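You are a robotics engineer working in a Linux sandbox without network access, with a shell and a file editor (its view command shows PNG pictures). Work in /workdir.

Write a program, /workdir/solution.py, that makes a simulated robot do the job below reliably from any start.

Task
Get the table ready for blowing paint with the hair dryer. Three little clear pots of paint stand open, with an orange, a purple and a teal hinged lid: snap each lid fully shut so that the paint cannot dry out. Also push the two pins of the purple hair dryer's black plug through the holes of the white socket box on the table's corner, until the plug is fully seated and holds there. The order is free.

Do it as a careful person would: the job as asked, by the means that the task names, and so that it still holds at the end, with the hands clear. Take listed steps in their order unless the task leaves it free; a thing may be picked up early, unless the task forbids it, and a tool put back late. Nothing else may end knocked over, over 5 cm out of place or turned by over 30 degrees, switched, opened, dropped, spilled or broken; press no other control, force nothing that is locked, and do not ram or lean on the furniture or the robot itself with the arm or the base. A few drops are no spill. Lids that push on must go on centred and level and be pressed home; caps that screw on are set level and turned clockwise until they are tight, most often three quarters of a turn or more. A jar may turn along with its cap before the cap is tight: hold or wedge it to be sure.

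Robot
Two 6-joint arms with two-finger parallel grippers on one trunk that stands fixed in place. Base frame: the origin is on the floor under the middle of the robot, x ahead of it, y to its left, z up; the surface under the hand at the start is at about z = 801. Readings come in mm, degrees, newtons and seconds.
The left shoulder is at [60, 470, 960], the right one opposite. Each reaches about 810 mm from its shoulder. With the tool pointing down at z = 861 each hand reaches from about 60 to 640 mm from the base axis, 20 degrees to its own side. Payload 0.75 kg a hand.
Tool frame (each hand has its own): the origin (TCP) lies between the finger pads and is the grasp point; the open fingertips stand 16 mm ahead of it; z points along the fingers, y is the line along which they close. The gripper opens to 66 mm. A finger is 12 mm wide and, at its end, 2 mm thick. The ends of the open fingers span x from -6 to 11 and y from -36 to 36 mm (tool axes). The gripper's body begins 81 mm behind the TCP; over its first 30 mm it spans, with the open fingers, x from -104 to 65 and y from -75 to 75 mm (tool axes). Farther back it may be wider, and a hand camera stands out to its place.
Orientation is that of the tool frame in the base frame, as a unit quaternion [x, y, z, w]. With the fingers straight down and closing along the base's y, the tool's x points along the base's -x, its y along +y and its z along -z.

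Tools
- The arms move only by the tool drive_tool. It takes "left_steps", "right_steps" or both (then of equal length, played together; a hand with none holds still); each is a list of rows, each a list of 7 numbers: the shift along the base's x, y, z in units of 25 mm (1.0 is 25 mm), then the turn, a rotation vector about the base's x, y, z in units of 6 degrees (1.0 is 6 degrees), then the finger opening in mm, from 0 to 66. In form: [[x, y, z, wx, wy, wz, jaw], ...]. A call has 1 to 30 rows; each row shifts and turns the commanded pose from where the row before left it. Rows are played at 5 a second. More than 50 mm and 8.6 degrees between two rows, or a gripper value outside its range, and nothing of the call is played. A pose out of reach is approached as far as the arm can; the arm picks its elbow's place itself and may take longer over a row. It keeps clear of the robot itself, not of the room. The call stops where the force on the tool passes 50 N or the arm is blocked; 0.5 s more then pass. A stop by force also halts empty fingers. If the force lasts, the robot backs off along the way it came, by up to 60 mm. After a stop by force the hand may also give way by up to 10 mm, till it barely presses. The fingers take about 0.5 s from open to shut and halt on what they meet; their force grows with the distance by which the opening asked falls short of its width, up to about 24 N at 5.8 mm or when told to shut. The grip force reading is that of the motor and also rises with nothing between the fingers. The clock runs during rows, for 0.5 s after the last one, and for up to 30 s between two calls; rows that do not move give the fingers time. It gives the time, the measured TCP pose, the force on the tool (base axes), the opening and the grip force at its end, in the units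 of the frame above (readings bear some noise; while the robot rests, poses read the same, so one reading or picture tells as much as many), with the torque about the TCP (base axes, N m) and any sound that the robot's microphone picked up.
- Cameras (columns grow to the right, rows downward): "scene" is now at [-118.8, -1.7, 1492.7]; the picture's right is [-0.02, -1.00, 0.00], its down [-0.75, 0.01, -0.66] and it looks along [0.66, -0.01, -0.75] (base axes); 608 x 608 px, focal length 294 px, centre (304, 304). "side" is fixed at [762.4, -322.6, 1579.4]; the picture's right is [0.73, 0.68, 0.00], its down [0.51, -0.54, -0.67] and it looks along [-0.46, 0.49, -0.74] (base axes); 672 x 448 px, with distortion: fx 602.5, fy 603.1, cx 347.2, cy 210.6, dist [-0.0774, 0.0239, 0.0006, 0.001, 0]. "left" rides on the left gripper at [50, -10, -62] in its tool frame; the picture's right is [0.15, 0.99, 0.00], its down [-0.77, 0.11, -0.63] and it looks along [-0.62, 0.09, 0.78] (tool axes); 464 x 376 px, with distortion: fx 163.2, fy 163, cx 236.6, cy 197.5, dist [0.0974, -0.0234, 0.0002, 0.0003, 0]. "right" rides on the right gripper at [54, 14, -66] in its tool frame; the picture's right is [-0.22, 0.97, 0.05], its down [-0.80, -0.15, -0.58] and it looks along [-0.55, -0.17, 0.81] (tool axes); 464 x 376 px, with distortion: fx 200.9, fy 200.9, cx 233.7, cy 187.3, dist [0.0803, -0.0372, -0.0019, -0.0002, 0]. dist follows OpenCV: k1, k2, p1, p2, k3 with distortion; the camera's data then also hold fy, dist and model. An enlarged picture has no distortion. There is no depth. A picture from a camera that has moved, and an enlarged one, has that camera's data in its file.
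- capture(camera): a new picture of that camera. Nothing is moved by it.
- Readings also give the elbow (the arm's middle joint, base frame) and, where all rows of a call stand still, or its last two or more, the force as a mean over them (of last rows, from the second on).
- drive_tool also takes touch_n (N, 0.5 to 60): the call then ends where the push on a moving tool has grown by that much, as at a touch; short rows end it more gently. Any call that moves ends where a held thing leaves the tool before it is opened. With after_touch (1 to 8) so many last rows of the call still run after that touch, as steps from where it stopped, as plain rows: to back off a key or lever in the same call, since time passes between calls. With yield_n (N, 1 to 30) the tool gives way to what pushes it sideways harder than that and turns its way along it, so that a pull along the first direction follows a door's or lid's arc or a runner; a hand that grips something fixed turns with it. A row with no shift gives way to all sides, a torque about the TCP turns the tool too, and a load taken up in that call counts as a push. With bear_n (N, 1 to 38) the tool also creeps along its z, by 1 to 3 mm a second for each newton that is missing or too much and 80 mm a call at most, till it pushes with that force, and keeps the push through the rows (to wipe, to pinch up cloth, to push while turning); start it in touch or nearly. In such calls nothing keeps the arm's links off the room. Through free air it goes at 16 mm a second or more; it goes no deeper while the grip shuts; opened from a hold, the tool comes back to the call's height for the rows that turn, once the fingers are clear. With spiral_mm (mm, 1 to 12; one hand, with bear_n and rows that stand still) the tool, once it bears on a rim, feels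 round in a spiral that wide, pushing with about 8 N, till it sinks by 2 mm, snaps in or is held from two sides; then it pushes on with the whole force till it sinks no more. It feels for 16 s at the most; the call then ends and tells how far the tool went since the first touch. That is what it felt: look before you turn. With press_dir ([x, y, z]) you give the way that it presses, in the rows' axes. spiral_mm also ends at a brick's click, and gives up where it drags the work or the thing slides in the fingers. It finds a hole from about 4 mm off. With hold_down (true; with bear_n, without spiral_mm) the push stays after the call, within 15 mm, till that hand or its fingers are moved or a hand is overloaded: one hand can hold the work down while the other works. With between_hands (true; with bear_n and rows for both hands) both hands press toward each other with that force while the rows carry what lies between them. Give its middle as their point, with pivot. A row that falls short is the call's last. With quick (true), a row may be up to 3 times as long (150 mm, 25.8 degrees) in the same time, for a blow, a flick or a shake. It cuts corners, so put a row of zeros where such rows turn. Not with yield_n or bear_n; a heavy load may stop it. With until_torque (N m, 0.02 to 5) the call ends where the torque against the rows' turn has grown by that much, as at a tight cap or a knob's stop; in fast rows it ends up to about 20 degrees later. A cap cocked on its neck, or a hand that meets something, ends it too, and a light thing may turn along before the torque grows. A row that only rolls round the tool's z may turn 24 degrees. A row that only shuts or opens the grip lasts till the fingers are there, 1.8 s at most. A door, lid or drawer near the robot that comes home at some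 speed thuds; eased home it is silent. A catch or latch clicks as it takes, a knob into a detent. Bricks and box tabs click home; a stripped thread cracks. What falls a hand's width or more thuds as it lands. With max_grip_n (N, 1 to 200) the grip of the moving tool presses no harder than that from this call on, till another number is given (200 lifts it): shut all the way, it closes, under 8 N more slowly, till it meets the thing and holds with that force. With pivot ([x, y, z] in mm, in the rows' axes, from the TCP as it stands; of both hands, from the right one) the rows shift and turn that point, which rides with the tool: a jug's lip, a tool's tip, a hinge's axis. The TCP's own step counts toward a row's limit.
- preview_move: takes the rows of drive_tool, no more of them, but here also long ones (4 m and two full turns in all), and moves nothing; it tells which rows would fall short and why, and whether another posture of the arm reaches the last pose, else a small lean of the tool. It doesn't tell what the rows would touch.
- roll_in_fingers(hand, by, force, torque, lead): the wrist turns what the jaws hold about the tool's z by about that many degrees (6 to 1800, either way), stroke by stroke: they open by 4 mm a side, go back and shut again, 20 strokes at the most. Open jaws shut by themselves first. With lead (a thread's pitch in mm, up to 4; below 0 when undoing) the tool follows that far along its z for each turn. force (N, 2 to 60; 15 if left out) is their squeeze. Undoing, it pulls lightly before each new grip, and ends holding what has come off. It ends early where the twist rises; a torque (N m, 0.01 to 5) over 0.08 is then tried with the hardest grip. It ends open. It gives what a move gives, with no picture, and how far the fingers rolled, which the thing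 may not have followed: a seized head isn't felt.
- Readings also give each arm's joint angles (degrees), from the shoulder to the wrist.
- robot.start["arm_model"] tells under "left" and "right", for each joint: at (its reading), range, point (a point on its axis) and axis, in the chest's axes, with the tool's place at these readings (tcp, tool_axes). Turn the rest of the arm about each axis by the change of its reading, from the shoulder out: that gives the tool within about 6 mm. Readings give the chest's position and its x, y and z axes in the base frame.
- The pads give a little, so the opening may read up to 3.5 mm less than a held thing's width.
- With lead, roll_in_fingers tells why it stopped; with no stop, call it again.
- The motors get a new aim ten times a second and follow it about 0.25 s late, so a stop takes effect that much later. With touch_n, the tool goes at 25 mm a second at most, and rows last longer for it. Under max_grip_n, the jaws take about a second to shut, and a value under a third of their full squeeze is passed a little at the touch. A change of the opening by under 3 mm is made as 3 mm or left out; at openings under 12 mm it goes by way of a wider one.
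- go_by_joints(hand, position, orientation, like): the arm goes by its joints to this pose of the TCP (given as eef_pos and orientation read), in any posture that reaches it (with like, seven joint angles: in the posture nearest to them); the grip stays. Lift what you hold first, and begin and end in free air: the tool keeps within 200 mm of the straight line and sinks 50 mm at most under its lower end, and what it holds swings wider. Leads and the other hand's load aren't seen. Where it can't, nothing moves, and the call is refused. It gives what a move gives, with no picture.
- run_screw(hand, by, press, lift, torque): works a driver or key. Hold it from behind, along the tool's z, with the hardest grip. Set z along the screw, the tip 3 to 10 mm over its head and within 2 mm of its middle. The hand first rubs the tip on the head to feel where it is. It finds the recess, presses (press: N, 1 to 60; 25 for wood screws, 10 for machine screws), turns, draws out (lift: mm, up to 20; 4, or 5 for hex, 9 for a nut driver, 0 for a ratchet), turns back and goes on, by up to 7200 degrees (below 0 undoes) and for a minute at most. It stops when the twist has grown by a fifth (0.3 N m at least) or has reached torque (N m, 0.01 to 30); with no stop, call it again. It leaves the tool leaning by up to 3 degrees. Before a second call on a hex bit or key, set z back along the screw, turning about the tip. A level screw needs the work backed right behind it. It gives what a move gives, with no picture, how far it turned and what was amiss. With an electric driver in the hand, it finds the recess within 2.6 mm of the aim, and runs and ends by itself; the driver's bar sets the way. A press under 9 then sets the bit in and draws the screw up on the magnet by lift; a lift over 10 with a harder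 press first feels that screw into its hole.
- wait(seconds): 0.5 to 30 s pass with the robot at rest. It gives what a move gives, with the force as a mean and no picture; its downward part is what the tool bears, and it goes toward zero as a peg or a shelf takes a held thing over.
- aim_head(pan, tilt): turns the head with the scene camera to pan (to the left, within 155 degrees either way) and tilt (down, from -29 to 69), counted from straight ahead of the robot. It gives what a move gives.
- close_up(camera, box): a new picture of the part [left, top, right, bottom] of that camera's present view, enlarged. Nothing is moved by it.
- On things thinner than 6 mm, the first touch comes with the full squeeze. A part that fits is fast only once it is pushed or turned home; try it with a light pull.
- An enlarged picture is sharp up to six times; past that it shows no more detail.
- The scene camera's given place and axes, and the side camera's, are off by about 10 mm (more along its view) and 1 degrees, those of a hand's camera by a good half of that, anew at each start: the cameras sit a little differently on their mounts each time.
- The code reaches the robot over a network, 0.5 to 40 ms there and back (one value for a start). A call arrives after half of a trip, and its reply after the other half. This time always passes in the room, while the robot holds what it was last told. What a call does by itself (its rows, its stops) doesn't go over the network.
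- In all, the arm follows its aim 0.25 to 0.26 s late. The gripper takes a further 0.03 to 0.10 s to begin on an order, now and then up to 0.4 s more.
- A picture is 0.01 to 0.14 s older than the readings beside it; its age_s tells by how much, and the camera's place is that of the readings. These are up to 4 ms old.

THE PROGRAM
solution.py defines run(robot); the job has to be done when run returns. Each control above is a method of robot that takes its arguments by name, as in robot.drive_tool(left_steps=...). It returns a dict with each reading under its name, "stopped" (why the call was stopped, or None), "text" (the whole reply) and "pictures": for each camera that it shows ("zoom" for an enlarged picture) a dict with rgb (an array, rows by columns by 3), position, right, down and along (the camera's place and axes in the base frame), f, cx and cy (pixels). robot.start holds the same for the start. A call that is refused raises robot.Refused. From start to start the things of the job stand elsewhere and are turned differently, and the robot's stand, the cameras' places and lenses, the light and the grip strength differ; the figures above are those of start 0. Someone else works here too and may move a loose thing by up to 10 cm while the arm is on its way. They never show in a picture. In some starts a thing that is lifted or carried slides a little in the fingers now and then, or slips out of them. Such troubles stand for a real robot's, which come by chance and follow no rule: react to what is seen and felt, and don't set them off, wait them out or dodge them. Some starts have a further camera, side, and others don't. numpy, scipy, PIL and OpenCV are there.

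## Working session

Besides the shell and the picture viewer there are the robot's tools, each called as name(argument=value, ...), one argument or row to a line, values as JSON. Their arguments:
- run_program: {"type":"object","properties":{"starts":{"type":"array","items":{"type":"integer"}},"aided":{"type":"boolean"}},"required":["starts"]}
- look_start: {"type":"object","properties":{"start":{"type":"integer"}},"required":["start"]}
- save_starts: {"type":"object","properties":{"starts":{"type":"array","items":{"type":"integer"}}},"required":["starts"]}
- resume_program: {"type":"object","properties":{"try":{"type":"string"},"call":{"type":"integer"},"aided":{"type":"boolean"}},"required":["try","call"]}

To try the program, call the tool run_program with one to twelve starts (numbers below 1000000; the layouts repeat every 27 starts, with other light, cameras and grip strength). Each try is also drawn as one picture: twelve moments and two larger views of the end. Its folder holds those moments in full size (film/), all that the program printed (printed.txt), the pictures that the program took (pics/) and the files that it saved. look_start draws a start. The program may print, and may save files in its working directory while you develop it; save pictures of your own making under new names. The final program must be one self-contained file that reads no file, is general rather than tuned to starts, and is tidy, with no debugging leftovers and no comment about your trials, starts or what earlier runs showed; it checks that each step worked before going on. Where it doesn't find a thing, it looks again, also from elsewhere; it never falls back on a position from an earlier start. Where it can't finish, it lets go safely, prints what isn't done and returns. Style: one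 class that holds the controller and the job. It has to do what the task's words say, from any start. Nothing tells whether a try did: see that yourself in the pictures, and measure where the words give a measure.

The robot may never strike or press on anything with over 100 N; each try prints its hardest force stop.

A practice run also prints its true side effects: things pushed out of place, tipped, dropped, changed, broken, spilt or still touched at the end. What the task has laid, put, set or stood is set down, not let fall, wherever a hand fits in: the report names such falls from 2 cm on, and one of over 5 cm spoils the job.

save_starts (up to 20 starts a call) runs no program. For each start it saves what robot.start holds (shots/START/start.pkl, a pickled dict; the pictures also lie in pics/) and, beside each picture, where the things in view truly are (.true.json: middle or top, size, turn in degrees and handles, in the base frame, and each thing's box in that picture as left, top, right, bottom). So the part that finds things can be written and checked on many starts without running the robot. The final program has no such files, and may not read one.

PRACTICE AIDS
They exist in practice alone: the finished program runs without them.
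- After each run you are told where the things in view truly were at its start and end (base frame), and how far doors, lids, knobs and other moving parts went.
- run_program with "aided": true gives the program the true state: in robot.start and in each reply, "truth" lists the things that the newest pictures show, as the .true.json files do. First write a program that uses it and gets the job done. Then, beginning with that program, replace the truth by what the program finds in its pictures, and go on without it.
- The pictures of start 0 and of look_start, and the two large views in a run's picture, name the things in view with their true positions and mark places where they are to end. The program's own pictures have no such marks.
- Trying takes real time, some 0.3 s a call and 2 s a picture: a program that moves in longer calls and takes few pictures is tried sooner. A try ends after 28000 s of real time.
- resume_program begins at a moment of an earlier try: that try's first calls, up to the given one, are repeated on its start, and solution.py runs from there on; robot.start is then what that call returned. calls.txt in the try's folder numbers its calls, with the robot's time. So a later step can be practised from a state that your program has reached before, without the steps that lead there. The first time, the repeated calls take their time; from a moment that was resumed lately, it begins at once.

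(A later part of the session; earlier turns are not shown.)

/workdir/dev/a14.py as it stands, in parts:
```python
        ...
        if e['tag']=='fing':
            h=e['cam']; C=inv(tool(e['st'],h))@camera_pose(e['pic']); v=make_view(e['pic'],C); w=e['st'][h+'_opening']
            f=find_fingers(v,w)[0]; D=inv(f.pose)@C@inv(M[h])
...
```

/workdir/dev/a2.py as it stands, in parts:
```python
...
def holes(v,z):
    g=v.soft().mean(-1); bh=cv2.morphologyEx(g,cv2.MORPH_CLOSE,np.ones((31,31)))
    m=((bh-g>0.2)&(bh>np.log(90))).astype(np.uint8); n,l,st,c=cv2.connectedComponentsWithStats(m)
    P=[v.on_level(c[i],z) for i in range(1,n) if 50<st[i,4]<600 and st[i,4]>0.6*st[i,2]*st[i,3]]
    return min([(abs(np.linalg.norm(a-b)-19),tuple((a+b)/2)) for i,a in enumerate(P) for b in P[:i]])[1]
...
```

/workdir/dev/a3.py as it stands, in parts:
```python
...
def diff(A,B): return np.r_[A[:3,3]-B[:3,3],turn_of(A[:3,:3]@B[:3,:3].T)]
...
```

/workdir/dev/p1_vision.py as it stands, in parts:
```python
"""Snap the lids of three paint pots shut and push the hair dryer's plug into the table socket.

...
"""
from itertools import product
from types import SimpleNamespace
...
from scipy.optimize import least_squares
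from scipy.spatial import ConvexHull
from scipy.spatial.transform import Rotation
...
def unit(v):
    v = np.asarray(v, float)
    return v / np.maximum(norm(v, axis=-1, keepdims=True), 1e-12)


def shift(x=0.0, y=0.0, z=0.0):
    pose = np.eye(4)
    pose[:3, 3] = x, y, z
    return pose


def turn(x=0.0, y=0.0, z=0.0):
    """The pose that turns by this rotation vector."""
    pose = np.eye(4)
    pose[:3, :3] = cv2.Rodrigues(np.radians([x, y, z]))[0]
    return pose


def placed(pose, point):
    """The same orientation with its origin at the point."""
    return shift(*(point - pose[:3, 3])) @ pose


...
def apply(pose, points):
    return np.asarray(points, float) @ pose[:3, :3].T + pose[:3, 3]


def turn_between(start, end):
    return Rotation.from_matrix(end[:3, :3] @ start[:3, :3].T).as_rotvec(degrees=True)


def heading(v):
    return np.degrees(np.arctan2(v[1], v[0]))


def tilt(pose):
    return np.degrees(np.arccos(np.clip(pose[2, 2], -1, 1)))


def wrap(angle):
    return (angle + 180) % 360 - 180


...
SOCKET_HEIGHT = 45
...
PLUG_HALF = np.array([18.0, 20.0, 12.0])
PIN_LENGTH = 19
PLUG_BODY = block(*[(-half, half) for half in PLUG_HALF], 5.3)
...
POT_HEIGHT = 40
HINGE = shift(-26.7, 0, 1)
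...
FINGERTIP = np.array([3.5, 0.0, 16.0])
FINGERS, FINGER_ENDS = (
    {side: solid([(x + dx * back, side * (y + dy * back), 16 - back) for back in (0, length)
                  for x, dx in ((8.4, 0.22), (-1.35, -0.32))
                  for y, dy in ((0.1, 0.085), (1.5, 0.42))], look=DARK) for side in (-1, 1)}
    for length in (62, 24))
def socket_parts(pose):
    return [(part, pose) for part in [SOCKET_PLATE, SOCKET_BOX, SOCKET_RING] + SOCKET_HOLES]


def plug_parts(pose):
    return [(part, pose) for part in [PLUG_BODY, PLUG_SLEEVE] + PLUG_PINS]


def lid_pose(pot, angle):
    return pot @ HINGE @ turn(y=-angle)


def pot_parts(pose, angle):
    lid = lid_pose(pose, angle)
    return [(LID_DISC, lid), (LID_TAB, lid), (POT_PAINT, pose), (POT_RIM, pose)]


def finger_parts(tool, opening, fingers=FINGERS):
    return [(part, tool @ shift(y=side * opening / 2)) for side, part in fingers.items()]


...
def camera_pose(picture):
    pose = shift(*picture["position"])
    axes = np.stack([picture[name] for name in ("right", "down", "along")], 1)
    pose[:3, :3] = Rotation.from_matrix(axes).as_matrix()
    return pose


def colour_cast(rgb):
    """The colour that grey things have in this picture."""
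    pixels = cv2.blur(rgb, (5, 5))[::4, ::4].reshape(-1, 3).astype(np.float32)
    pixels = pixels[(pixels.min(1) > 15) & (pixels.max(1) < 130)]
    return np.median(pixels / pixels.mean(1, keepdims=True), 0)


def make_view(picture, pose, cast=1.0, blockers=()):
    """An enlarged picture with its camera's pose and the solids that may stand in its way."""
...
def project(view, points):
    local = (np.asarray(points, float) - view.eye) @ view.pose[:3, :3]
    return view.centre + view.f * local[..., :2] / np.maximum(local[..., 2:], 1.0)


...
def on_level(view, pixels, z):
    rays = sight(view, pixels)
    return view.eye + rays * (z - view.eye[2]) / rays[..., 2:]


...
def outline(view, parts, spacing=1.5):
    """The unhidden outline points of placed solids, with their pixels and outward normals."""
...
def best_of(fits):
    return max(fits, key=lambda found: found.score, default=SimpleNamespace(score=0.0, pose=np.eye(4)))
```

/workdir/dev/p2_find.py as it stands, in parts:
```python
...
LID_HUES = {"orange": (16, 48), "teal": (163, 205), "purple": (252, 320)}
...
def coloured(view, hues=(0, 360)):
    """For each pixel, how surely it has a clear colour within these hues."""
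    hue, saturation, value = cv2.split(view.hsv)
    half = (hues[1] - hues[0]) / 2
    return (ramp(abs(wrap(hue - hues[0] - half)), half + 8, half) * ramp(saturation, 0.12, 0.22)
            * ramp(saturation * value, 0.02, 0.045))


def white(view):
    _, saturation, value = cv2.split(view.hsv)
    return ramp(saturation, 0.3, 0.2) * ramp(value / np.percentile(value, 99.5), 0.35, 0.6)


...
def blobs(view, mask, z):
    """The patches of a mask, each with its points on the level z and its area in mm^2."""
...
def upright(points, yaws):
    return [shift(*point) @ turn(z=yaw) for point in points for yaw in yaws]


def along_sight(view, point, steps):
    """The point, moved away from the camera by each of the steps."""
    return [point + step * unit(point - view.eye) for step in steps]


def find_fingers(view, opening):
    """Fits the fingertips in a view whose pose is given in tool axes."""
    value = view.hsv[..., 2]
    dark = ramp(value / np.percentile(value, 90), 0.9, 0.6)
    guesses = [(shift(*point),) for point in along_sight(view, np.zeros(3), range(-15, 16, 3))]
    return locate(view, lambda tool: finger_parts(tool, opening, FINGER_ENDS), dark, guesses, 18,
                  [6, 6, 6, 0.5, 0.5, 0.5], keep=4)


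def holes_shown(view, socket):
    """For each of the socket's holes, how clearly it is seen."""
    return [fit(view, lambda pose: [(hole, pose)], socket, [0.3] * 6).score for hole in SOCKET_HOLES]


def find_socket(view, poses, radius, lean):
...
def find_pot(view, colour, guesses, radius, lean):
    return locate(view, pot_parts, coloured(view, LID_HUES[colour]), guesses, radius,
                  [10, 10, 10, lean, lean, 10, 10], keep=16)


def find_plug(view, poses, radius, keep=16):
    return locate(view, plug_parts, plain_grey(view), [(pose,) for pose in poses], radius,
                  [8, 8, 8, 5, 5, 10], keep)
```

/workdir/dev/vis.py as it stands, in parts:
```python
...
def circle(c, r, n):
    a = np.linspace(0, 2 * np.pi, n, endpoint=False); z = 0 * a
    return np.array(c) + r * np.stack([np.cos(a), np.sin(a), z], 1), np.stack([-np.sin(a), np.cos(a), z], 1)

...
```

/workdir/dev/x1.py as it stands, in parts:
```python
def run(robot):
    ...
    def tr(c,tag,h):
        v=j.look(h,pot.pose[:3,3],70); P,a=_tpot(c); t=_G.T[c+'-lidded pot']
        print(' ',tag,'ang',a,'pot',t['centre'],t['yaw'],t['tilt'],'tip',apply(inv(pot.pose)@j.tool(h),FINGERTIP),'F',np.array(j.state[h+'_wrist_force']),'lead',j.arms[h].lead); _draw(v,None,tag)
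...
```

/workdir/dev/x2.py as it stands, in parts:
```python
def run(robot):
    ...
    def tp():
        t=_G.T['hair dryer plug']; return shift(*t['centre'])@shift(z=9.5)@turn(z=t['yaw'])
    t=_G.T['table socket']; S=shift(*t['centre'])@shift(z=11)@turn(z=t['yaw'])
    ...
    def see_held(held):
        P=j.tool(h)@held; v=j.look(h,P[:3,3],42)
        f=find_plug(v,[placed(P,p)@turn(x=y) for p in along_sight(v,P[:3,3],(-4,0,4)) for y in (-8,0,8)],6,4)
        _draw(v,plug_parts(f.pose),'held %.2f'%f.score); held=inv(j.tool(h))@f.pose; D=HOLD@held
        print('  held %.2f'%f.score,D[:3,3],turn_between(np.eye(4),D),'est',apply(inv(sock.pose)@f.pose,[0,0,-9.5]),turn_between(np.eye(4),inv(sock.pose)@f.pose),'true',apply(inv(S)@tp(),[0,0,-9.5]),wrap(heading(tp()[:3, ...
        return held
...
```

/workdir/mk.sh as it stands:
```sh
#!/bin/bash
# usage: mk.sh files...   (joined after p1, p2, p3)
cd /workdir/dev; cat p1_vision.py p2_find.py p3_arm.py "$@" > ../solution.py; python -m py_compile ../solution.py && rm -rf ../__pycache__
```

View /workdir/pics/m.png

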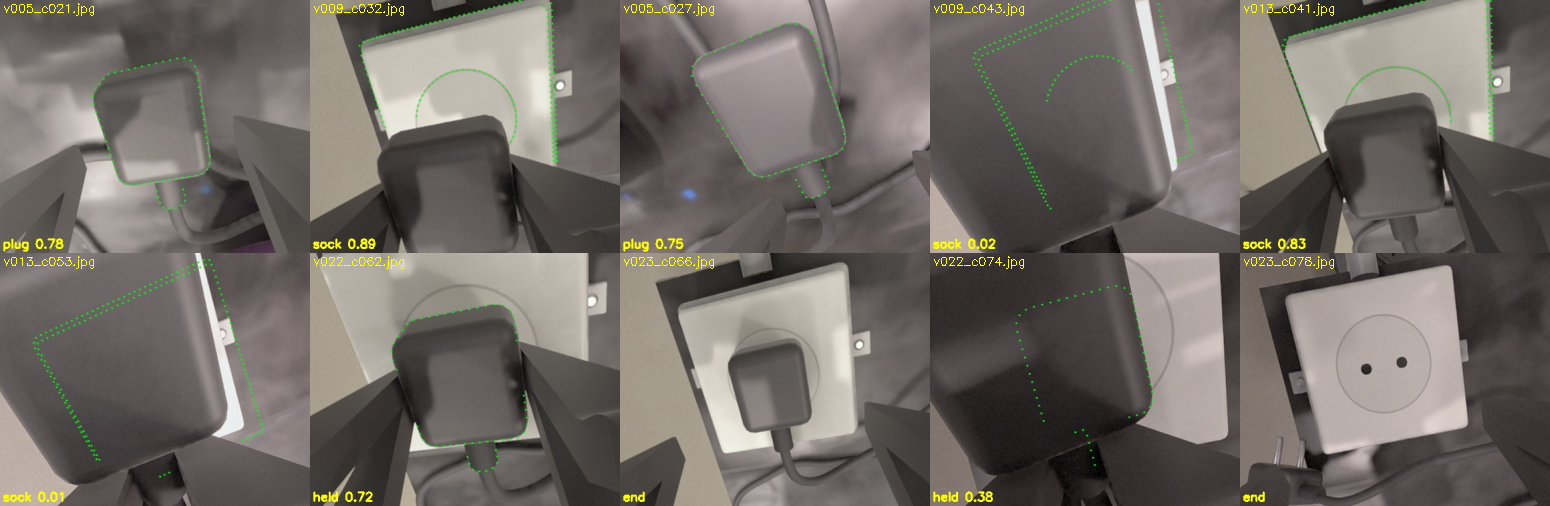

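```bash
cd /workdir/dev
cat > p3_arm.py <<'E'


# ---------------------------------------------------------------- arms

HANDS = ("left", "right")
DOWN = turn(y=180)
OPEN = 66

# Joints: waist, shoulder, elbow, forearm roll, wrist pitch, wrist roll.
JOINT_LOW = np.array([-170, -30, 28, -150, 12, -173])
JOINT_HIGH = np.array([170, 79, 160, 150, 123, 173])
JOINT_PLAY = np.array([0.25, 1.1, 0.5, 0.05, 0.3, 0.25])    # the lead that friction asks for
JOINT_GIVE = np.array([1.0, 0.25, 0.25, 3.0, 1.4, 3.0])     # the lead for each N m
JOINT_DOUBT = np.array([1.0, 1.0, 1.5, 2.5, 3.0, 3.0])      # how far a reading may be off

# Points on the underside of the gripper's body and of its camera.
BODY_POINTS = np.array([*product(np.linspace(-104, 65, 9), np.linspace(-75, 75, 9), [-81]),
                        *product([40, 65], [-25, 0, 25], [-52])])


def describe_arm(start, hand):
    model = start["arm_model"][hand]
    shoulder, elbow, wrist = np.array(model["point"])[[1, 3, 5]]
    return SimpleNamespace(
        shoulder=start["chest position"] + shoulder @ start["chest axes"],
        links=norm(np.diff([shoulder, elbow, wrist, model["tcp"]], axis=0), axis=1),
        lead=np.zeros(6),                           # each joint's aim less its reading
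        play=np.outer([-1, 1], JOINT_PLAY),         # the leads at which it moves back and forth
        offsets=np.zeros(6),                        # its true angle less its reading
        jaw=OPEN, sightings=[])


def forward(arm, q):
    upper, fore, hand = arm.links
    return (shift(*arm.shoulder) @ turn(z=q[0]) @ turn(y=q[1]) @ shift(z=upper) @ turn(y=q[2])
            @ shift(z=fore) @ turn(z=q[3]) @ turn(y=q[4]) @ turn(z=q[5]) @ shift(z=hand))


def inverse(arm, tool):
    upper, fore, hand = arm.links
    wrist = apply(tool, [0, 0, -hand]) - arm.shoulder
    bend = np.arccos(np.clip((wrist @ wrist - upper ** 2 - fore ** 2) / (2 * upper * fore), -1, 1))
    lean = (np.arctan2(norm(wrist[:2]), wrist[2])
            - np.arctan2(fore * np.sin(bend), upper + fore * np.cos(bend)))
    waist, lean, bend = heading(wrist), np.degrees(lean), np.degrees(bend)
    rest = inv(turn(z=waist) @ turn(y=lean + bend)) @ tool
    return np.array([waist, lean, bend,
                     heading(rest[:2, 2]), tilt(rest), heading(rest[2, :2] * [-1, 1])])


def overreach(arm, tool):
    """By how many degrees the joints would have to leave their ranges for this pose."""
    joints = inverse(arm, tool) - arm.offsets
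    return abs(joints - joints.clip(JOINT_LOW, JOINT_HIGH)).sum()


def tip_at(point, orientation):
    """The pose of the tool whose shut fingertips are at the point."""
    return placed(orientation, point) @ shift(*-FINGERTIP)


def eased(arm, tool):
    """The pose, leaning outwards about the fingertips as far as the arm needs to reach it."""
    tip = apply(tool, FINGERTIP)
    axis = unit(np.cross(tip - arm.shoulder, [0, 0, 1]))
    for lean in range(0, 60, 2):
        leaning = tip_at(tip, turn(*lean * axis) @ tool)
        _, shoulder, elbow, _, pitch, _ = inverse(arm, leaning) - arm.offsets
        if shoulder <= JOINT_HIGH[1] and elbow >= JOINT_LOW[2] and pitch <= JOINT_HIGH[4]:
            break
    return leaning


def straight_path(arm, start, end, step):
    """Joint angles, row by row, that take the tool along a straight line."""
    first, last = forward(arm, start)[:3, 3], forward(arm, end)[:3, 3]
    count = int(max(norm(last - first) / step, abs(end - start).max() / 6)) + 1
    return [inverse(arm, placed(forward(arm, joints), point)) for joints, point
            in zip(np.linspace(start, end, count + 1)[1:], np.linspace(first, last, count + 1)[1:])]


def lead_for_push(arm, joints, newtons):
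    """How far each joint's aim must lead it for the fingertips to push straight down."""
    heights = np.array([apply(forward(arm, joints + arm.offsets + step), FINGERTIP)[2]
                        for step in np.eye(7, 6)])
    return JOINT_GIVE * newtons * np.degrees(heights[6] - heights[:6]) / 1000


def rows_between(start, end, jaw):
    move, twist = end[:3, 3] - start[:3, 3], turn_between(start, end)
    count = int(max(norm(move) / 49, norm(twist) / 8.4)) + 1
    return [[*(move / 25 / count).tolist(), *(twist / 6 / count).tolist(), float(jaw)]] * count


def still_rows(jaw, count):
    return [[0.0] * 6 + [float(jaw)]] * count


def finger_points(tool, opening):
    return np.concatenate([apply(pose, np.linspace(part.corners[:4], part.corners[4:], 10))
                           for part, pose in finger_parts(tool, opening)]).reshape(-1, 3)


def gap(points, parts):
    """About how far the nearest of the points is from the placed solids."""
    return min(((apply(inv(pose), points) @ part.faces[:, :3].T + part.faces[:, 3]).max(1).min()
                - part.radius for part, pose in parts if part.faces is not None), default=np.inf)


def fit_offsets(arm):
    """The joints' errors that best let things at rest stand level and look still from all sides."""
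    def misfit(offsets):
        stays = {}
        for stay, joints, seen, doubt in arm.sightings[-12:]:
            stays.setdefault(stay, []).append((forward(arm, joints + offsets) @ seen, doubt))
        misses = [offsets / JOINT_DOUBT]
        for poses, doubts in (zip(*entries) for entries in stays.values()):
            level = turn(z=heading(poses[0][:3, 0]))
            values = np.array([[*pose[:3, 3], *turn_between(level, pose)] for pose in poses])
            mean = np.average(values, 0, np.power(doubts, -2)) * [1, 1, 1, 0, 0, 1]
            misses.append(((values - mean) / doubts).ravel())
        return np.concatenate(misses)

    return least_squares(misfit, arm.offsets, loss="soft_l1", f_scale=2).x
E
cat > p4_job.py <<'E'


# ---------------------------------------------------------------- the job

ROUGH_TABLE = 801       # as the task gives it; the hands' cameras measure it
CLUTTER_HEIGHT = 80     # of things near the work whose shape is not known
TRAVEL_HEIGHT = 230     # of the fingertips on long ways

# Grasps, as poses of the tool in the plug's axes, with a cost: across the pins' row at any
# slant, or along the cord's line beside the sleeve.
GRASPS = [(tip_at(np.zeros(3), turn(x=slant) @ turn(z=yaw) @ DOWN) @ shift(z=6), abs(slant) + cost)
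          for slant in range(-180, 180, 10) for yaw, cost in ((-90, 0), (90, 25))]


class Job:
    def __init__(self, robot):
        self.robot = robot
        self.state = dict(robot.start)
        self.arms = {hand: describe_arm(robot.start, hand) for hand in HANDS}
        self.lenses = dict(robot.start["pictures"])
        for camera in {"scene", *HANDS} - set(self.lenses):
            self.lenses[camera] = robot.capture(camera=camera)["pictures"][camera]
        self.casts = {camera: colour_cast(lens["rgb"]) for camera, lens in self.lenses.items()}
        for hand, arm in self.arms.items():
            arm.mount = inv(self.read_tool(hand)) @ camera_pose(self.lenses[hand])
        self.table = ROUGH_TABLE
        self.clicks = 0
        self.working = None     # the hand that is away from its rest
        self.held = None        # the plug's pose in that hand's tool axes
        self.pots = {}
        self.socket = None
        self.clutter = None

    def run(self):
        for hand in HANDS:
            self.calibrate(hand)
        self.survey()
        colours = sorted(LID_HUES, key=lambda c: self.pots[c].pose[0, 3] if c in self.pots else np.inf)
        steps = [(f"shutting the {colour} lid", partial(self.shut_lid, colour)) for colour in colours]
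        for name, step in steps + [("seating the plug", self.plug_in)]:
            for _ in range(6):
                try:
                    step()
                    print(f"Done: {name}.")
                    break
                except (RuntimeError, self.robot.Refused) as trouble:
                    print(f"Trouble in {name}: {trouble}.")
                    self.withdraw()
                    self.survey()
            else:
                print(f"NOT DONE: {name}.")
        self.withdraw()

    # ------------------------------------------------------------ moving

    def read_tool(self, hand):
        tool = shift(*self.state[f"{hand}_eef_pos"])
        tool[:3, :3] = Rotation.from_quat(self.state[f"{hand}_orientation"]).as_matrix()
        return tool

    def joints(self, hand):
        return inverse(self.arms[hand], self.read_tool(hand))

    def tool(self, hand):
        """The tool's pose, corrected by what the hand's camera has shown of the joints' errors."""
        arm = self.arms[hand]
        return forward(arm, self.joints(hand) + arm.offsets)

    def drive(self, hand, rows, **options):
        """Plays rows and tells whether all of them ran."""
        for first in range(0, len(rows), 30):
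            reply = self.robot.drive_tool(**{f"{hand}_steps": rows[first:first + 30]}, **options)
            self.state.update(reply)
            self.clicks += "click" in reply["text"]
            if reply["stopped"]:
                self.arms[hand].lead = np.zeros(6)
                return False
        return True

    def follow(self, hand, tools, step=30.0, push=0.0):
        """Moves in straight lines through the poses while pushing down with so many newtons.

        Each joint's aim leads it by its play. Returns each joint's last direction and its miss.
        """
        arm = self.arms[hand]
        joints = self.joints(hand)
        aim, lead, rows = joints + arm.lead, arm.lead, []
        for tool in tools:
            goal = (inverse(arm, eased(arm, tool)) - arm.offsets).clip(JOINT_LOW, JOINT_HIGH)
            for onward in straight_path(arm, joints, goal, step):
                lead = (lead + 20 * (onward - joints)).clip(*arm.play)
                next_aim = onward + lead + lead_for_push(arm, onward, push)
                rows += rows_between(forward(arm, aim), forward(arm, next_aim), arm.jaw)
                joints, aim = onward, next_aim
        if not self.drive(hand, rows + still_rows(arm.jaw, 1)):
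            raise RuntimeError(f"the {hand} arm was stopped ({self.state['stopped']})")
        arm.lead = aim - self.joints(hand)
        return lead == arm.play, joints - self.joints(hand)

    def move(self, hand, *tools, step=30.0, within=4.0):
        """Moves through free air, learning the joints' play, until the last pose is reached."""
        arm = self.arms[hand]
        goal = eased(arm, tools[-1])
        for _ in range(4):
            directions, miss = self.follow(hand, tools, step)
            arm.play = arm.play + np.where(directions, 0.7, 0.2) * miss.clip(-1, 1)
            half = (np.diff(arm.play, axis=0) / 2).clip(0.4 * JOINT_PLAY, 2 * JOINT_PLAY)
            arm.lead -= arm.play.mean(0)
            arm.play = np.outer([-1, 1], half)
            tools, reached = tools[-1:], self.tool(hand)
            error = norm([*(goal - reached)[:3, 3], *turn_between(reached, goal) / 2])
            if error < within:
                return
        if error > within + 12:
            raise RuntimeError(f"the {hand} hand did not get to its aim")

    def grip(self, hand, jaw):
        if jaw != self.arms[hand].jaw:
            self.arms[hand].jaw = jaw
            self.drive(hand, still_rows(jaw, 3))

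    def raised(self, tool, height):
        """The pose, lifted until the fingertips are at least so high above the table."""
        return shift(z=max(0, self.table + height - apply(tool, FINGERTIP)[2])) @ tool

    def travel(self, hand, tool, height):
        """Brings the hand to the pose over the top of things, with the other hand at rest."""
        if self.working != hand:
            self.withdraw()
            self.working, height = hand, TRAVEL_HEIGHT
        self.move(hand, self.raised(self.tool(hand), height), self.raised(tool, height), tool)

    def rest_pose(self, hand, lean=50):
        x, y, _ = self.arms[hand].shoulder
        return placed(turn(y=-lean) @ DOWN, [x + 340, 1.08 * y, ROUGH_TABLE + 330])

    def withdraw(self):
        """Sets down what the working hand holds and takes that hand to its rest."""
        hand = self.working
        if hand is None:
            return
        if self.held is not None:
            with suppress(RuntimeError, self.robot.Refused):
                self.set_down(hand)
        for _ in range(3):
            with suppress(RuntimeError, self.robot.Refused):
                self.move(hand, self.raised(self.tool(hand), TRAVEL_HEIGHT), self.rest_pose(hand), within=30)
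                self.grip(hand, OPEN)
                break
        self.working = None

    def cost_of(self, hand, tools, opening, obstacles):
        """How badly these poses suit the arm's reach and the room that there is for the hand."""
        arm, worst = self.arms[hand], 0.0
        for wanted in tools:
            tool = eased(arm, wanted)
            body, fingers = apply(tool, BODY_POINTS), finger_points(tool, opening)
            heights = body[:, 2] - self.table
            beside = self.clutter.query(body[:, :2])[0] - 15
            body_gap = min(np.maximum(beside, heights - CLUTTER_HEIGHT).min(), heights.min(),
                           gap(body, obstacles))
            worst = max(worst, norm(turn_between(wanted, tool)) + 5 * overreach(arm, tool)
                        + 3 * max(0, 15 - body_gap) + 3 * max(0, 8 - gap(fingers, obstacles)))
        return worst

    def obstacles(self, but=None):
        parts = socket_parts(self.socket.pose) if self.socket not in (None, but) else []
        return parts + [part for pot in self.pots.values() if pot is not but
                        for part in pot_parts(pot.pose, *pot.extra)]

    # ------------------------------------------------------------ seeing

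    def camera(self, name):
        return self.tool(name) @ self.arms[name].mount if name in HANDS else camera_pose(self.lenses[name])

    def look(self, camera, point, radius):
        """An enlarged view of what lies within the radius of the point."""
        lens, pose = self.lenses[camera], self.camera(camera)
        size = np.array(lens["rgb"].shape[1::-1])
        local = apply(inv(pose), point).clip([-np.inf, -np.inf, 20])
        matrix = np.array([[lens["f"], 0, lens["cx"]], [0, lens["f"], lens["cy"]], [0, 0, 1.0]])
        pixel = cv2.projectPoints((local / local[2]).clip(-1.4, 1.4)[None], np.zeros(3), np.zeros(3),
                                  matrix, np.array(lens.get("dist", [0.0] * 5)))[0].ravel()
        half = size * np.clip(lens["f"] * radius / local[2] / size[1], 1 / 12, 1 / 2)
        pixel = pixel.clip(half, size - half)
        box = [round(float(edge)) for edge in (*(pixel - half), *(pixel + half))]
        picture = self.robot.close_up(camera=camera, box=box)["pictures"]["zoom"]
        view = make_view(picture, pose, self.casts[camera])
        if camera in HANDS:
            view.blockers = finger_parts(self.tool(camera), self.state[f"{camera}_opening"])
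        return view

    def calibrate(self, hand):
        """Finds the camera's place on the hand from the fingertips, held up against the room."""
        arm, fits = self.arms[hand], []
        for lean in (50, 60, 40, 70):
            self.move(hand, self.rest_pose(hand, lean), within=30)
            view = self.look(hand, apply(self.tool(hand), FINGERTIP / 2), 46)
            view.pose, view.eye, view.blockers = arm.mount, arm.mount[:3, 3], []
            fits.append(find_fingers(view, self.state[f"{hand}_opening"]))
            if fits[-1].score > 0.5:
                break
        arm.mount = inv(best_of(fits).pose) @ arm.mount

    def note_sighting(self, hand, thing, found, height):
        """Takes over a hand camera's fit of a level thing whose origin is so high above the table."""
        arm = self.arms[hand]
        if norm((found.pose - thing.pose)[:3, 3]) > 12 or not hasattr(thing, "stay"):
            thing.stay = object()
        seen = inv(self.tool(hand)) @ found.pose
        doubt = np.hypot(found.doubt[:6], [1, 1, 1, 0.3, 0.3, 0.3])
        arm.sightings.append((thing.stay, self.joints(hand), seen, doubt))
        arm.offsets = fit_offsets(arm)
        thing.pose, thing.extra = self.tool(hand) @ seen, found.extra
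        self.table = thing.pose[2, 3] - height

    def survey(self):
        """Finds the socket, the pots and the other things on the table in the head camera."""
        wide = self.look("scene", [480, 0, self.table], 430)
        patches = blobs(wide, np.maximum(coloured(wide), white(wide)) > 0.5, self.table + 40)
        self.clutter = KDTree(np.concatenate([patch.points[::7, :2] for patch in patches if patch.area > 300]))
        self.socket = self.socket or self.spot_socket("scene", wide)
        found = {colour: self.spot_pot("scene", wide, colour) for colour in LID_HUES}
        self.pots = {colour: pot for colour, pot in found.items() if pot}

    def spot(self, wide, mask, height, areas, examine):
        """Examines the patches of a fitting size within the arms' reach and returns the best find."""
        middle = np.array([450, 0, self.table])
        points = [patch.middle for patch in blobs(wide, mask > 0.5, self.table + height)
                  if areas[0] < patch.area < areas[1] and (abs(patch.middle - middle) < [280, 520, 200]).all()]
        fits = []
        for point in sorted(points, key=lambda point: norm(point - middle))[:8]:
            fits.append(examine(point))
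            if fits[-1].score > 0.55:
                break
        return best_of(fits) if best_of(fits).score > 0.3 else None

    def spot_socket(self, camera, wide):
        def examine(point):
            return find_socket(self.look(camera, point, 100), upright([point], range(0, 90, 6)), 40, 1)

        return self.spot(wide, white(wide), SOCKET_HEIGHT, (1500, 25000), examine)

    def spot_pot(self, camera, wide, colour):
        def examine(point):
            view = self.look(camera, point, 110)
            guesses = []
            for angle in (0, 30, 60, 90, 105, 120):
                lid = apply(lid_pose(shift(z=POT_HEIGHT), angle), [30, 0, 0])
                there = on_level(view, project(view, point), self.table + lid[2])
                guesses += [(pose @ shift(*[0, 0, POT_HEIGHT] - lid), angle)
                            for pose in upright([there], range(0, 360, 10))]
            return find_pot(view, colour, guesses, 30, 1)

        return self.spot(wide, coloured(wide, LID_HUES[colour]), 65, (60, 6000), examine)

    def lookouts(self, point):
        """Yields cameras that overlook the point: the fixed ones, then a hand's from three sides."""
        yield from (camera for camera in ("scene", "side") if camera in self.lenses)
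        hand = self.nearest_hand(point)
        for x, y in ((0, 0), (60, 130), (60, -130)):
            self.travel(hand, tip_at([point[0] + x, point[1] + y, self.table + TRAVEL_HEIGHT], DOWN), TRAVEL_HEIGHT)
            yield hand

    def nearest_hand(self, point):
        return min(HANDS, key=lambda hand: norm(self.arms[hand].shoulder - point))

    def seek(self, name, spot):
        """Looks for a thing from one lookout after the other."""
        for y in (200, -200):
            point = np.array([450, y, self.table])
            for camera in self.lookouts(point):
                found = spot(camera, self.look(camera, point, 280))
                if found:
                    return found
        raise RuntimeError(f"{name} was not found")

    # ------------------------------------------------------------ the lids

    def see_pot(self, hand, colour, radius, angles):
        pot = self.pots[colour]
        view = self.look(hand, apply(pot.pose, [-10, 0, 10]), 50 + radius)
        poses = poses_near(view, pot.pose, radius)
        found = find_pot(view, colour, list(product(poses, angles)), radius, 3)
        if found.score < 0.4:
            raise RuntimeError("the pot is not seen where it was")
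        self.note_sighting(hand, pot, found, POT_HEIGHT)

    def shut_lid(self, colour):
        """Folds the lid over from behind with the shut fingertips and presses it till it clicks."""
        if colour not in self.pots:
            self.pots[colour] = self.seek(f"the {colour} pot", partial(self.spot_pot, colour=colour))
        pot = self.pots[colour]
        hand = self.nearest_hand(pot.pose[:3, 3])

        def at(x, z, yaw):
            return tip_at(apply(levelled(pot.pose), [x, 0, z]), turn(z=yaw) @ DOWN)

        def behind():
            return apply(lid_pose(np.eye(4), max(pot.extra[0], 70)), [60, 0, 0])[0] - 22

        def cost(yaw):
            tools = [at(behind(), 42, yaw), at(-10, 35, yaw), at(10, 3, yaw)]
            return (self.cost_of(hand, tools, 0, self.obstacles(but=pot))
                    + (yaw ** 2 + wrap(2 * (heading(pot.pose[:3, 0]) - yaw)) ** 2 / 4) / 100)

        yaw = min(range(-90, 91, 10), key=cost)
        self.travel(hand, at(20, 105, yaw), 145)
        self.grip(hand, OPEN)
        self.see_pot(hand, colour, 40, pot.extra[0] + np.array([-6, 0, 6]))
        if pot.extra[0] > 25:
            self.move(hand, at(behind(), 82, yaw))
            self.see_pot(hand, colour, 15, pot.extra)
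            self.grip(hand, 0)
            self.move(hand, at(behind(), 42, yaw), step=12, within=3)
            self.move(hand, *(at(x, z, yaw) for x, z in ((-27, 42), (-12, 38), (0, 29), (8, 16), (10, 11))), step=8)
            pot.stay = object()
        self.move(hand, at(20, 70, yaw), step=15)
        self.grip(hand, OPEN)
        self.see_pot(hand, colour, 15, [0, 8, 16, 24])
        if pot.extra[0] > 35:
            raise RuntimeError("the lid did not fold over")
        self.grip(hand, 0)
        self.move(hand, at(10, 14, yaw), step=12, within=1.5)
        clicks = self.clicks
        self.follow(hand, [at(10, 3, yaw)], 4)
        for push in (8, 16, 24, 31, 37):
            self.follow(hand, [at(10, 2, yaw)], 4, push)
            if self.clicks > clicks:
                break
        pot.stay = object()
        self.follow(hand, [at(10, 14, yaw)], 4)
        self.move(hand, at(20, 70, yaw), step=15)
        self.grip(hand, OPEN)
        self.see_pot(hand, colour, 15, [0, 8])
        if self.clicks == clicks or pot.extra[0] > 12:
            raise RuntimeError("the lid did not snap shut")

    # ------------------------------------------------------------ the plug

    def see_socket(self, hand, radius):
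        view = self.look(hand, self.socket.pose[:3, 3], 55 + radius)
        if self.held is not None:
            view.blockers.append((PLUG_BODY, self.tool(hand) @ self.held))
        found = find_socket(view, poses_near(view, self.socket.pose, radius), radius, 3)
        if found.score < 0.35:
            raise RuntimeError("the socket is not seen where it was")
        self.note_sighting(hand, self.socket, found, SOCKET_HEIGHT)
        return min(holes_shown(view, found.pose))

    def inspect_socket(self, hand):
        """Measures the socket from above until its two holes have been seen."""
        shown = 0
        for count, (x, z, yaw) in enumerate(((30, 110, 30), (10, 45, 0), (20, 70, -40), (20, 70, 70))):
            self.travel(hand, tip_at(self.socket.pose[:3, 3] + [x, 0, z], turn(z=yaw) @ DOWN), 145 * (count == 0))
            self.grip(hand, OPEN)
            shown = max(shown, self.see_socket(hand, 15 if count else 40))
            if count and shown > 0.35:
                return
        raise RuntimeError("the socket's holes are not seen")

    def spot_plug(self, near):
        """Searches the table for the plug, patch by patch outwards from a point."""
        level = self.table + PIN_LENGTH + PLUG_HALF[2]
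        tiles = sorted((np.array([x, y, level]) for x in (370, 530, 690) for y in (-380, -220, -60, 100)),
                       key=lambda tile: norm(tile - near))
        fits = []
        for tile in tiles:
            view = self.look("scene", tile, 125)
            view.blockers = socket_parts(self.socket.pose)[:2]
            points = [tile + [x, y, 0] for x in (-55, 0, 55) for y in (-55, 0, 55)]
            fits.append(find_plug(view, upright(points, range(0, 360, 12)), 35))
            if fits[-1].score > 0.6:
                break
        if best_of(fits).score < 0.35:
            raise RuntimeError("the plug was not found")
        return best_of(fits).pose

    def see_plug(self, hand, pose, radius):
        view = self.look(hand, pose[:3, 3], 40 + radius)
        poses = poses_near(view, pose, radius)
        if radius > 20:
            poses += poses_near(view, pose @ turn(z=180), radius) + upright([pose[:3, 3]], range(0, 360, 10))
        found = find_plug(view, poses, radius)
        if found.score < 0.5:
            raise RuntimeError("the plug is not seen where it was")
        return found.pose

    def see_held_plug(self, hand):
        """Checks that the plug is between the fingers and measures how it sits there."""
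        if self.state[f"{hand}_opening"] < 28:
            self.held = None
            self.grip(hand, 30)
            raise RuntimeError("the plug is not in the fingers")
        pose = self.tool(hand) @ self.held
        view = self.look(hand, pose[:3, 3], 45)
        poses = [placed(turn(*slant * self.tool(hand)[:3, 1]) @ pose, point)
                 for point in along_sight(view, pose[:3, 3], (-8, -4, 0, 4, 8)) for slant in (-16, -8, 0, 8, 16)]
        found = find_plug(view, poses, 10, keep=6)
        if found.score < 0.45:
            raise RuntimeError("the plug is not seen in the fingers")
        self.held = inv(self.tool(hand)) @ found.pose

    def plan_grasp(self, hand, plug):
        """The best grasp, the opening for it, and the plug's turn in the socket."""
        plans = []
        for grasp, cost in GRASPS:
            if tilt(plug @ grasp) < 120 or tilt(grasp) < 120:
                continue
            pick = min((self.cost_of(hand, [plug @ grasp], opening, self.obstacles()) + 54 - opening, opening)
                       for opening in (54, 49, 44))
            seats = []
            for way in (0, 180):
                seat = self.socket.pose @ turn(z=way) @ shift(z=PLUG_HALF[2])
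                seats.append((self.cost_of(hand, [seat @ grasp], 36, []) + 15 * seat[0, 1], way))
            plans.append((cost + pick[0] + min(seats)[0] + (180 - tilt(plug @ grasp)) / 2, grasp, pick[1], min(seats)[1]))
        return min(plans, key=lambda plan: plan[0])[1:]

    def pick_plug(self, hand, plug):
        grasp, opening, way = self.plan_grasp(hand, plug)
        self.travel(hand, shift(z=100) @ plug @ grasp, 130)
        plug = self.see_plug(hand, plug, 40)
        grasp, opening, way = self.plan_grasp(hand, plug)
        self.move(hand, shift(z=100) @ plug @ grasp, shift(z=60) @ plug @ grasp)
        plug = self.see_plug(hand, plug, 15)
        self.grip(hand, opening)
        self.move(hand, shift(z=28) @ plug @ grasp, step=12, within=2)
        plug = self.see_plug(hand, plug, 8)
        self.move(hand, shift(z=24) @ plug @ grasp, plug @ grasp, step=8, within=2)
        self.grip(hand, 0)
        self.held = inv(self.tool(hand)) @ plug
        self.see_held_plug(hand)
        return way

    def set_down(self, hand):
        self.held = None
        self.grip(hand, 54)

    def over_socket(self, way, height):
        """The tool's pose for the tips of the held plug's pins to be so high above the holes."""
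        seat = self.socket.pose @ turn(z=way) @ shift(z=PLUG_HALF[2] + PIN_LENGTH + height)
        return seat @ inv(self.held)

    def pin_depth(self, hand):
        plug = inv(self.socket.pose) @ self.tool(hand) @ self.held
        return PLUG_HALF[2] + PIN_LENGTH - plug[2, 3]

    def insert_plug(self, hand, way):
        self.move(hand, shift(z=SOCKET_HEIGHT + 20) @ self.tool(hand), step=15)
        self.see_held_plug(hand)
        self.move(hand, self.over_socket(way, 20), step=15)
        for attempt in range(4):
            for height in (9, 4):
                self.see_held_plug(hand)
                self.see_socket(hand, 8)
                self.move(hand, self.over_socket(way, height), step=6, within=1)
            self.follow(hand, [self.over_socket(way, -11)], 2)
            if self.pin_depth(hand) > 6:
                break
            self.follow(hand, [shift(z=14) @ self.tool(hand)], 6)
        else:
            raise RuntimeError("the pins did not find the holes")
        for push in (5, 15, 25):
            self.follow(hand, [self.over_socket(way, -PIN_LENGTH)], 3, push)
        self.follow(hand, [self.tool(hand)])
        self.held = None
        self.grip(hand, 54)

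    def press_plug(self, hand, way):
        def at(z):
            return tip_at(apply(self.socket.pose, [0, 0, 2 * PLUG_HALF[2] + z]), DOWN)

        self.move(hand, shift(z=50) @ self.tool(hand), at(35), step=12)
        self.grip(hand, OPEN)
        seat = self.socket.pose @ turn(z=way) @ shift(z=PLUG_HALF[2])
        plug = inv(seat) @ self.see_plug(hand, seat, 12)
        if norm(plug[:2, 3]) > 5 or plug[2, 3] > 13 or tilt(plug) > 10:
            raise RuntimeError("the plug does not stand in the holes")
        self.grip(hand, 0)
        self.move(hand, at(max(plug[2, 3], 0) + 8), step=12, within=2)
        for push in (0, 15, 28, 36):
            self.follow(hand, [at(0)], 3, push)
        self.follow(hand, [at(10)], 4)
        self.move(hand, at(35), step=12)
        self.grip(hand, OPEN)
        plug = inv(seat) @ self.see_plug(hand, seat, 12)
        if norm(plug[:2, 3]) > 5 or plug[2, 3] > 3:
            raise RuntimeError("the plug is not fully seated")

    def plug_in(self):
        self.socket = self.socket or self.seek("the socket", self.spot_socket)
        hand = self.nearest_hand(self.socket.pose[:3, 3])
        self.withdraw()
        plug = self.spot_plug(self.socket.pose[:3, 3] + [80, 80, 0])
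        self.inspect_socket(hand)
        way = self.pick_plug(hand, plug)
        self.insert_plug(hand, way)
        self.press_plug(hand, way)


def run(robot):
    Job(robot).run()
E
python - <<'E'
s=open('p1_vision.py').read()
s=s.replace("from itertools import product","from contextlib import suppress\nfrom functools import partial\nfrom itertools import product").replace("import ConvexHull","import ConvexHull, KDTree")
s=s.replace('''def wrap(angle):''','''def levelled(pose):
    return shift(*pose[:3, 3]) @ turn(z=heading(pose[:3, 0]))


def wrap(angle):''')
open('p1_vision.py','w').write(s)
s=open('p2_find.py').read()
s=s.replace('''def find_fingers''','''def poses_near(view, pose, radius):
    """The pose, a little nearer and farther and a little turned."""
    steps = np.linspace(-0.6, 0.6, 5 if radius > 20 else 3) * radius
    return [placed(turn(z=yaw) @ pose, point)
            for point in along_sight(view, pose[:3, 3], steps) for yaw in (-6, 0, 6)]


def find_fingers''')
open('p2_find.py','w').write(s)
s=open('p4_job.py').read()
s=s.replace("if self.socket not in (None, but) else []","if self.socket else []")
open('p4_job.py','w').write(s)
E
cat > shim.py <<'E'


# ---- practice shim
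import time as _time, pickle as _pickle, traceback as _tb, sys as _sys, builtins as _bi
np.set_printoptions(precision=1, suppress=True, linewidth=200)
_G = SimpleNamespace(T={}, n=0, calls=0, moves=[], views=[], job=None, cam=None)
def _p(*a):
    with open('dbg.txt','a') as f: _bi.print('#%d'%_G.calls,*a,file=f)
def print(*a): _p('>>',*a); _bi.print(*a) if not a[0].startswith('Done') else 0
class _Robot:
    def __init__(s, r): s.r=r; s.start=r.start; s.Refused=r.Refused; s._t(r.start)
    def _t(s, r):
        for t in r.get('truth', None) or []: _G.T[t['name']]=t
        return r
    def __getattr__(s, n):
        def f(**k):
            _G.calls+=1; r=s._t(getattr(s.r,n)(**k)); _G.cam=k.get('camera',_G.cam)
            x=[l for l in r['text'].split('\n') if 'heard' in l]
            if r['stopped'] or x: _p('   !!',n,r['stopped'],x)
            return r
        return f
def _draw(v,parts,tag,gamma=0.6):
    im=(255*(v.rgb[...,::-1]/255.)**gamma).astype(np.uint8).copy()
    if parts:
        for p in outline(v,parts,2.5 if v.rgb.shape[0]<500 else 4).pixels:
            if np.abs(p).max()<5000: cv2.circle(im,(int(p[0]*16),int(p[1]*16)),14,(0,255,0),-1,cv2.LINE_AA,4)
    cv2.putText(im,tag,(4,im.shape[0]-8),0,0.7,(0,255,255),2)
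    cv2.imwrite('v%03d_%s.jpg'%(_G.calls,tag.split()[0]),im)
def _true(n):
    if n in LID_HUES and n+' pot lid' in _G.T:
        t=_G.T[n+' pot lid']; a=t['axis']; return shift(*t['pivot'])@turn(z=np.degrees(np.arctan2(a[0],-a[1])))@inv(HINGE),t['now']
    if n=='socket' and 'table socket' in _G.T: t=_G.T['table socket']; return shift(*t['centre'])@shift(z=11)@turn(z=t['yaw']),0
    if n=='plug' and 'hair dryer plug' in _G.T: t=_G.T['hair dryer plug']; return shift(*t['centre'])@shift(z=9.5)@turn(z=t['yaw']),t['tilt']
def _wrapfind(name,parts):
    g=globals()['find_'+name]
    def f(view,*a,**k):
        t0=_time.process_time(); r=g(view,*a,**k); n=a[0] if name=='pot' else name; T=_true(n)
        _draw(view,parts(r,*a) if r.score else None,'%s %.2f'%(n,r.score))
        _p(n,_G.cam,'%.2f'%r.score,r.pose[:3,3],'yaw %.1f tilt %.1f'%(heading(r.pose[:3,0]),tilt(r.pose)),getattr(r,'extra',''),*(('ERR',(r.pose-T[0])[:3,3],turn_between(T[0],r.pose),T[1]) if T else ()),'%.1fs'%(_time.process_time()-t0))
        _G.views.append(dict(call=_G.calls,name=name,cam=_G.cam,f=view.f,centre=view.centre,pose=view.pose,cast=_G.job.casts[_G.cam],blockers=view.blockers,png=cv2.imencode('.png',view.rgb)[1],a=a,k=k,r=dict(vars(r)),T=T))
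        return r
    globals()['find_'+name]=f
_wrapfind('fingers',lambda r,w:finger_parts(r.pose,w,FINGER_ENDS)); _wrapfind('socket',lambda r,*a:socket_parts(r.pose))
_wrapfind('pot',lambda r,*a:pot_parts(r.pose,*r.extra)); _wrapfind('plug',lambda r,*a:plug_parts(r.pose))
_follow=Job.follow
def _f(j,h,tools,step=30.,push=0.,**k):
    arm=j.arms[h]; play=arm.play.copy(); q0=j.joints(h); r=_follow(j,h,tools,step,push,**k); by=_sys._getframe(1).f_code.co_name
    e=apply(j.tool(h),FINGERTIP)-apply(tools[-1],FINGERTIP); _G.moves.append((_G.calls,h,by,q0,j.joints(h),play,r,e))
    if by!='move':
        x=''
        if _G.T and push and 'lid' in by:
            j.look('scene',apply(j.tool(h),FINGERTIP),300); j.look(h,apply(j.tool(h),FINGERTIP),60); x=[(_G.T.get(c+'-lidded pot',{}).get('tilt'),_G.T.get(c+' pot lid',{}).get('now')) for c in LID_HUES]
        _p('  ',by,'push',push,'miss',e,'F',np.array(j.state[h+'_wrist_force']),'lean %.0f'%(180-tilt(j.tool(h))),'depth %.1f'%j.pin_depth(h) if j.held is not None else '',x)
    return r
Job.follow=_f
_held=Job.see_held_plug
def _h(j,h,*a):
    r=_held(j,h,*a); _p('   held',j.held[:3,3],turn_between(turn(z=-90)@DOWN,j.held),'open',j.state[h+'_opening']); return r
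Job.see_held_plug=_h
def run(robot):
    try:
        _G.job=Job(_Robot(robot)); globals().get('_main',Job.run)(_G.job)
    finally: _pickle.dump((_G.moves,_G.views),open('log.pkl','wb'))
E
../mk.sh p4_job.py shim.py
```

```text
(no output)
```

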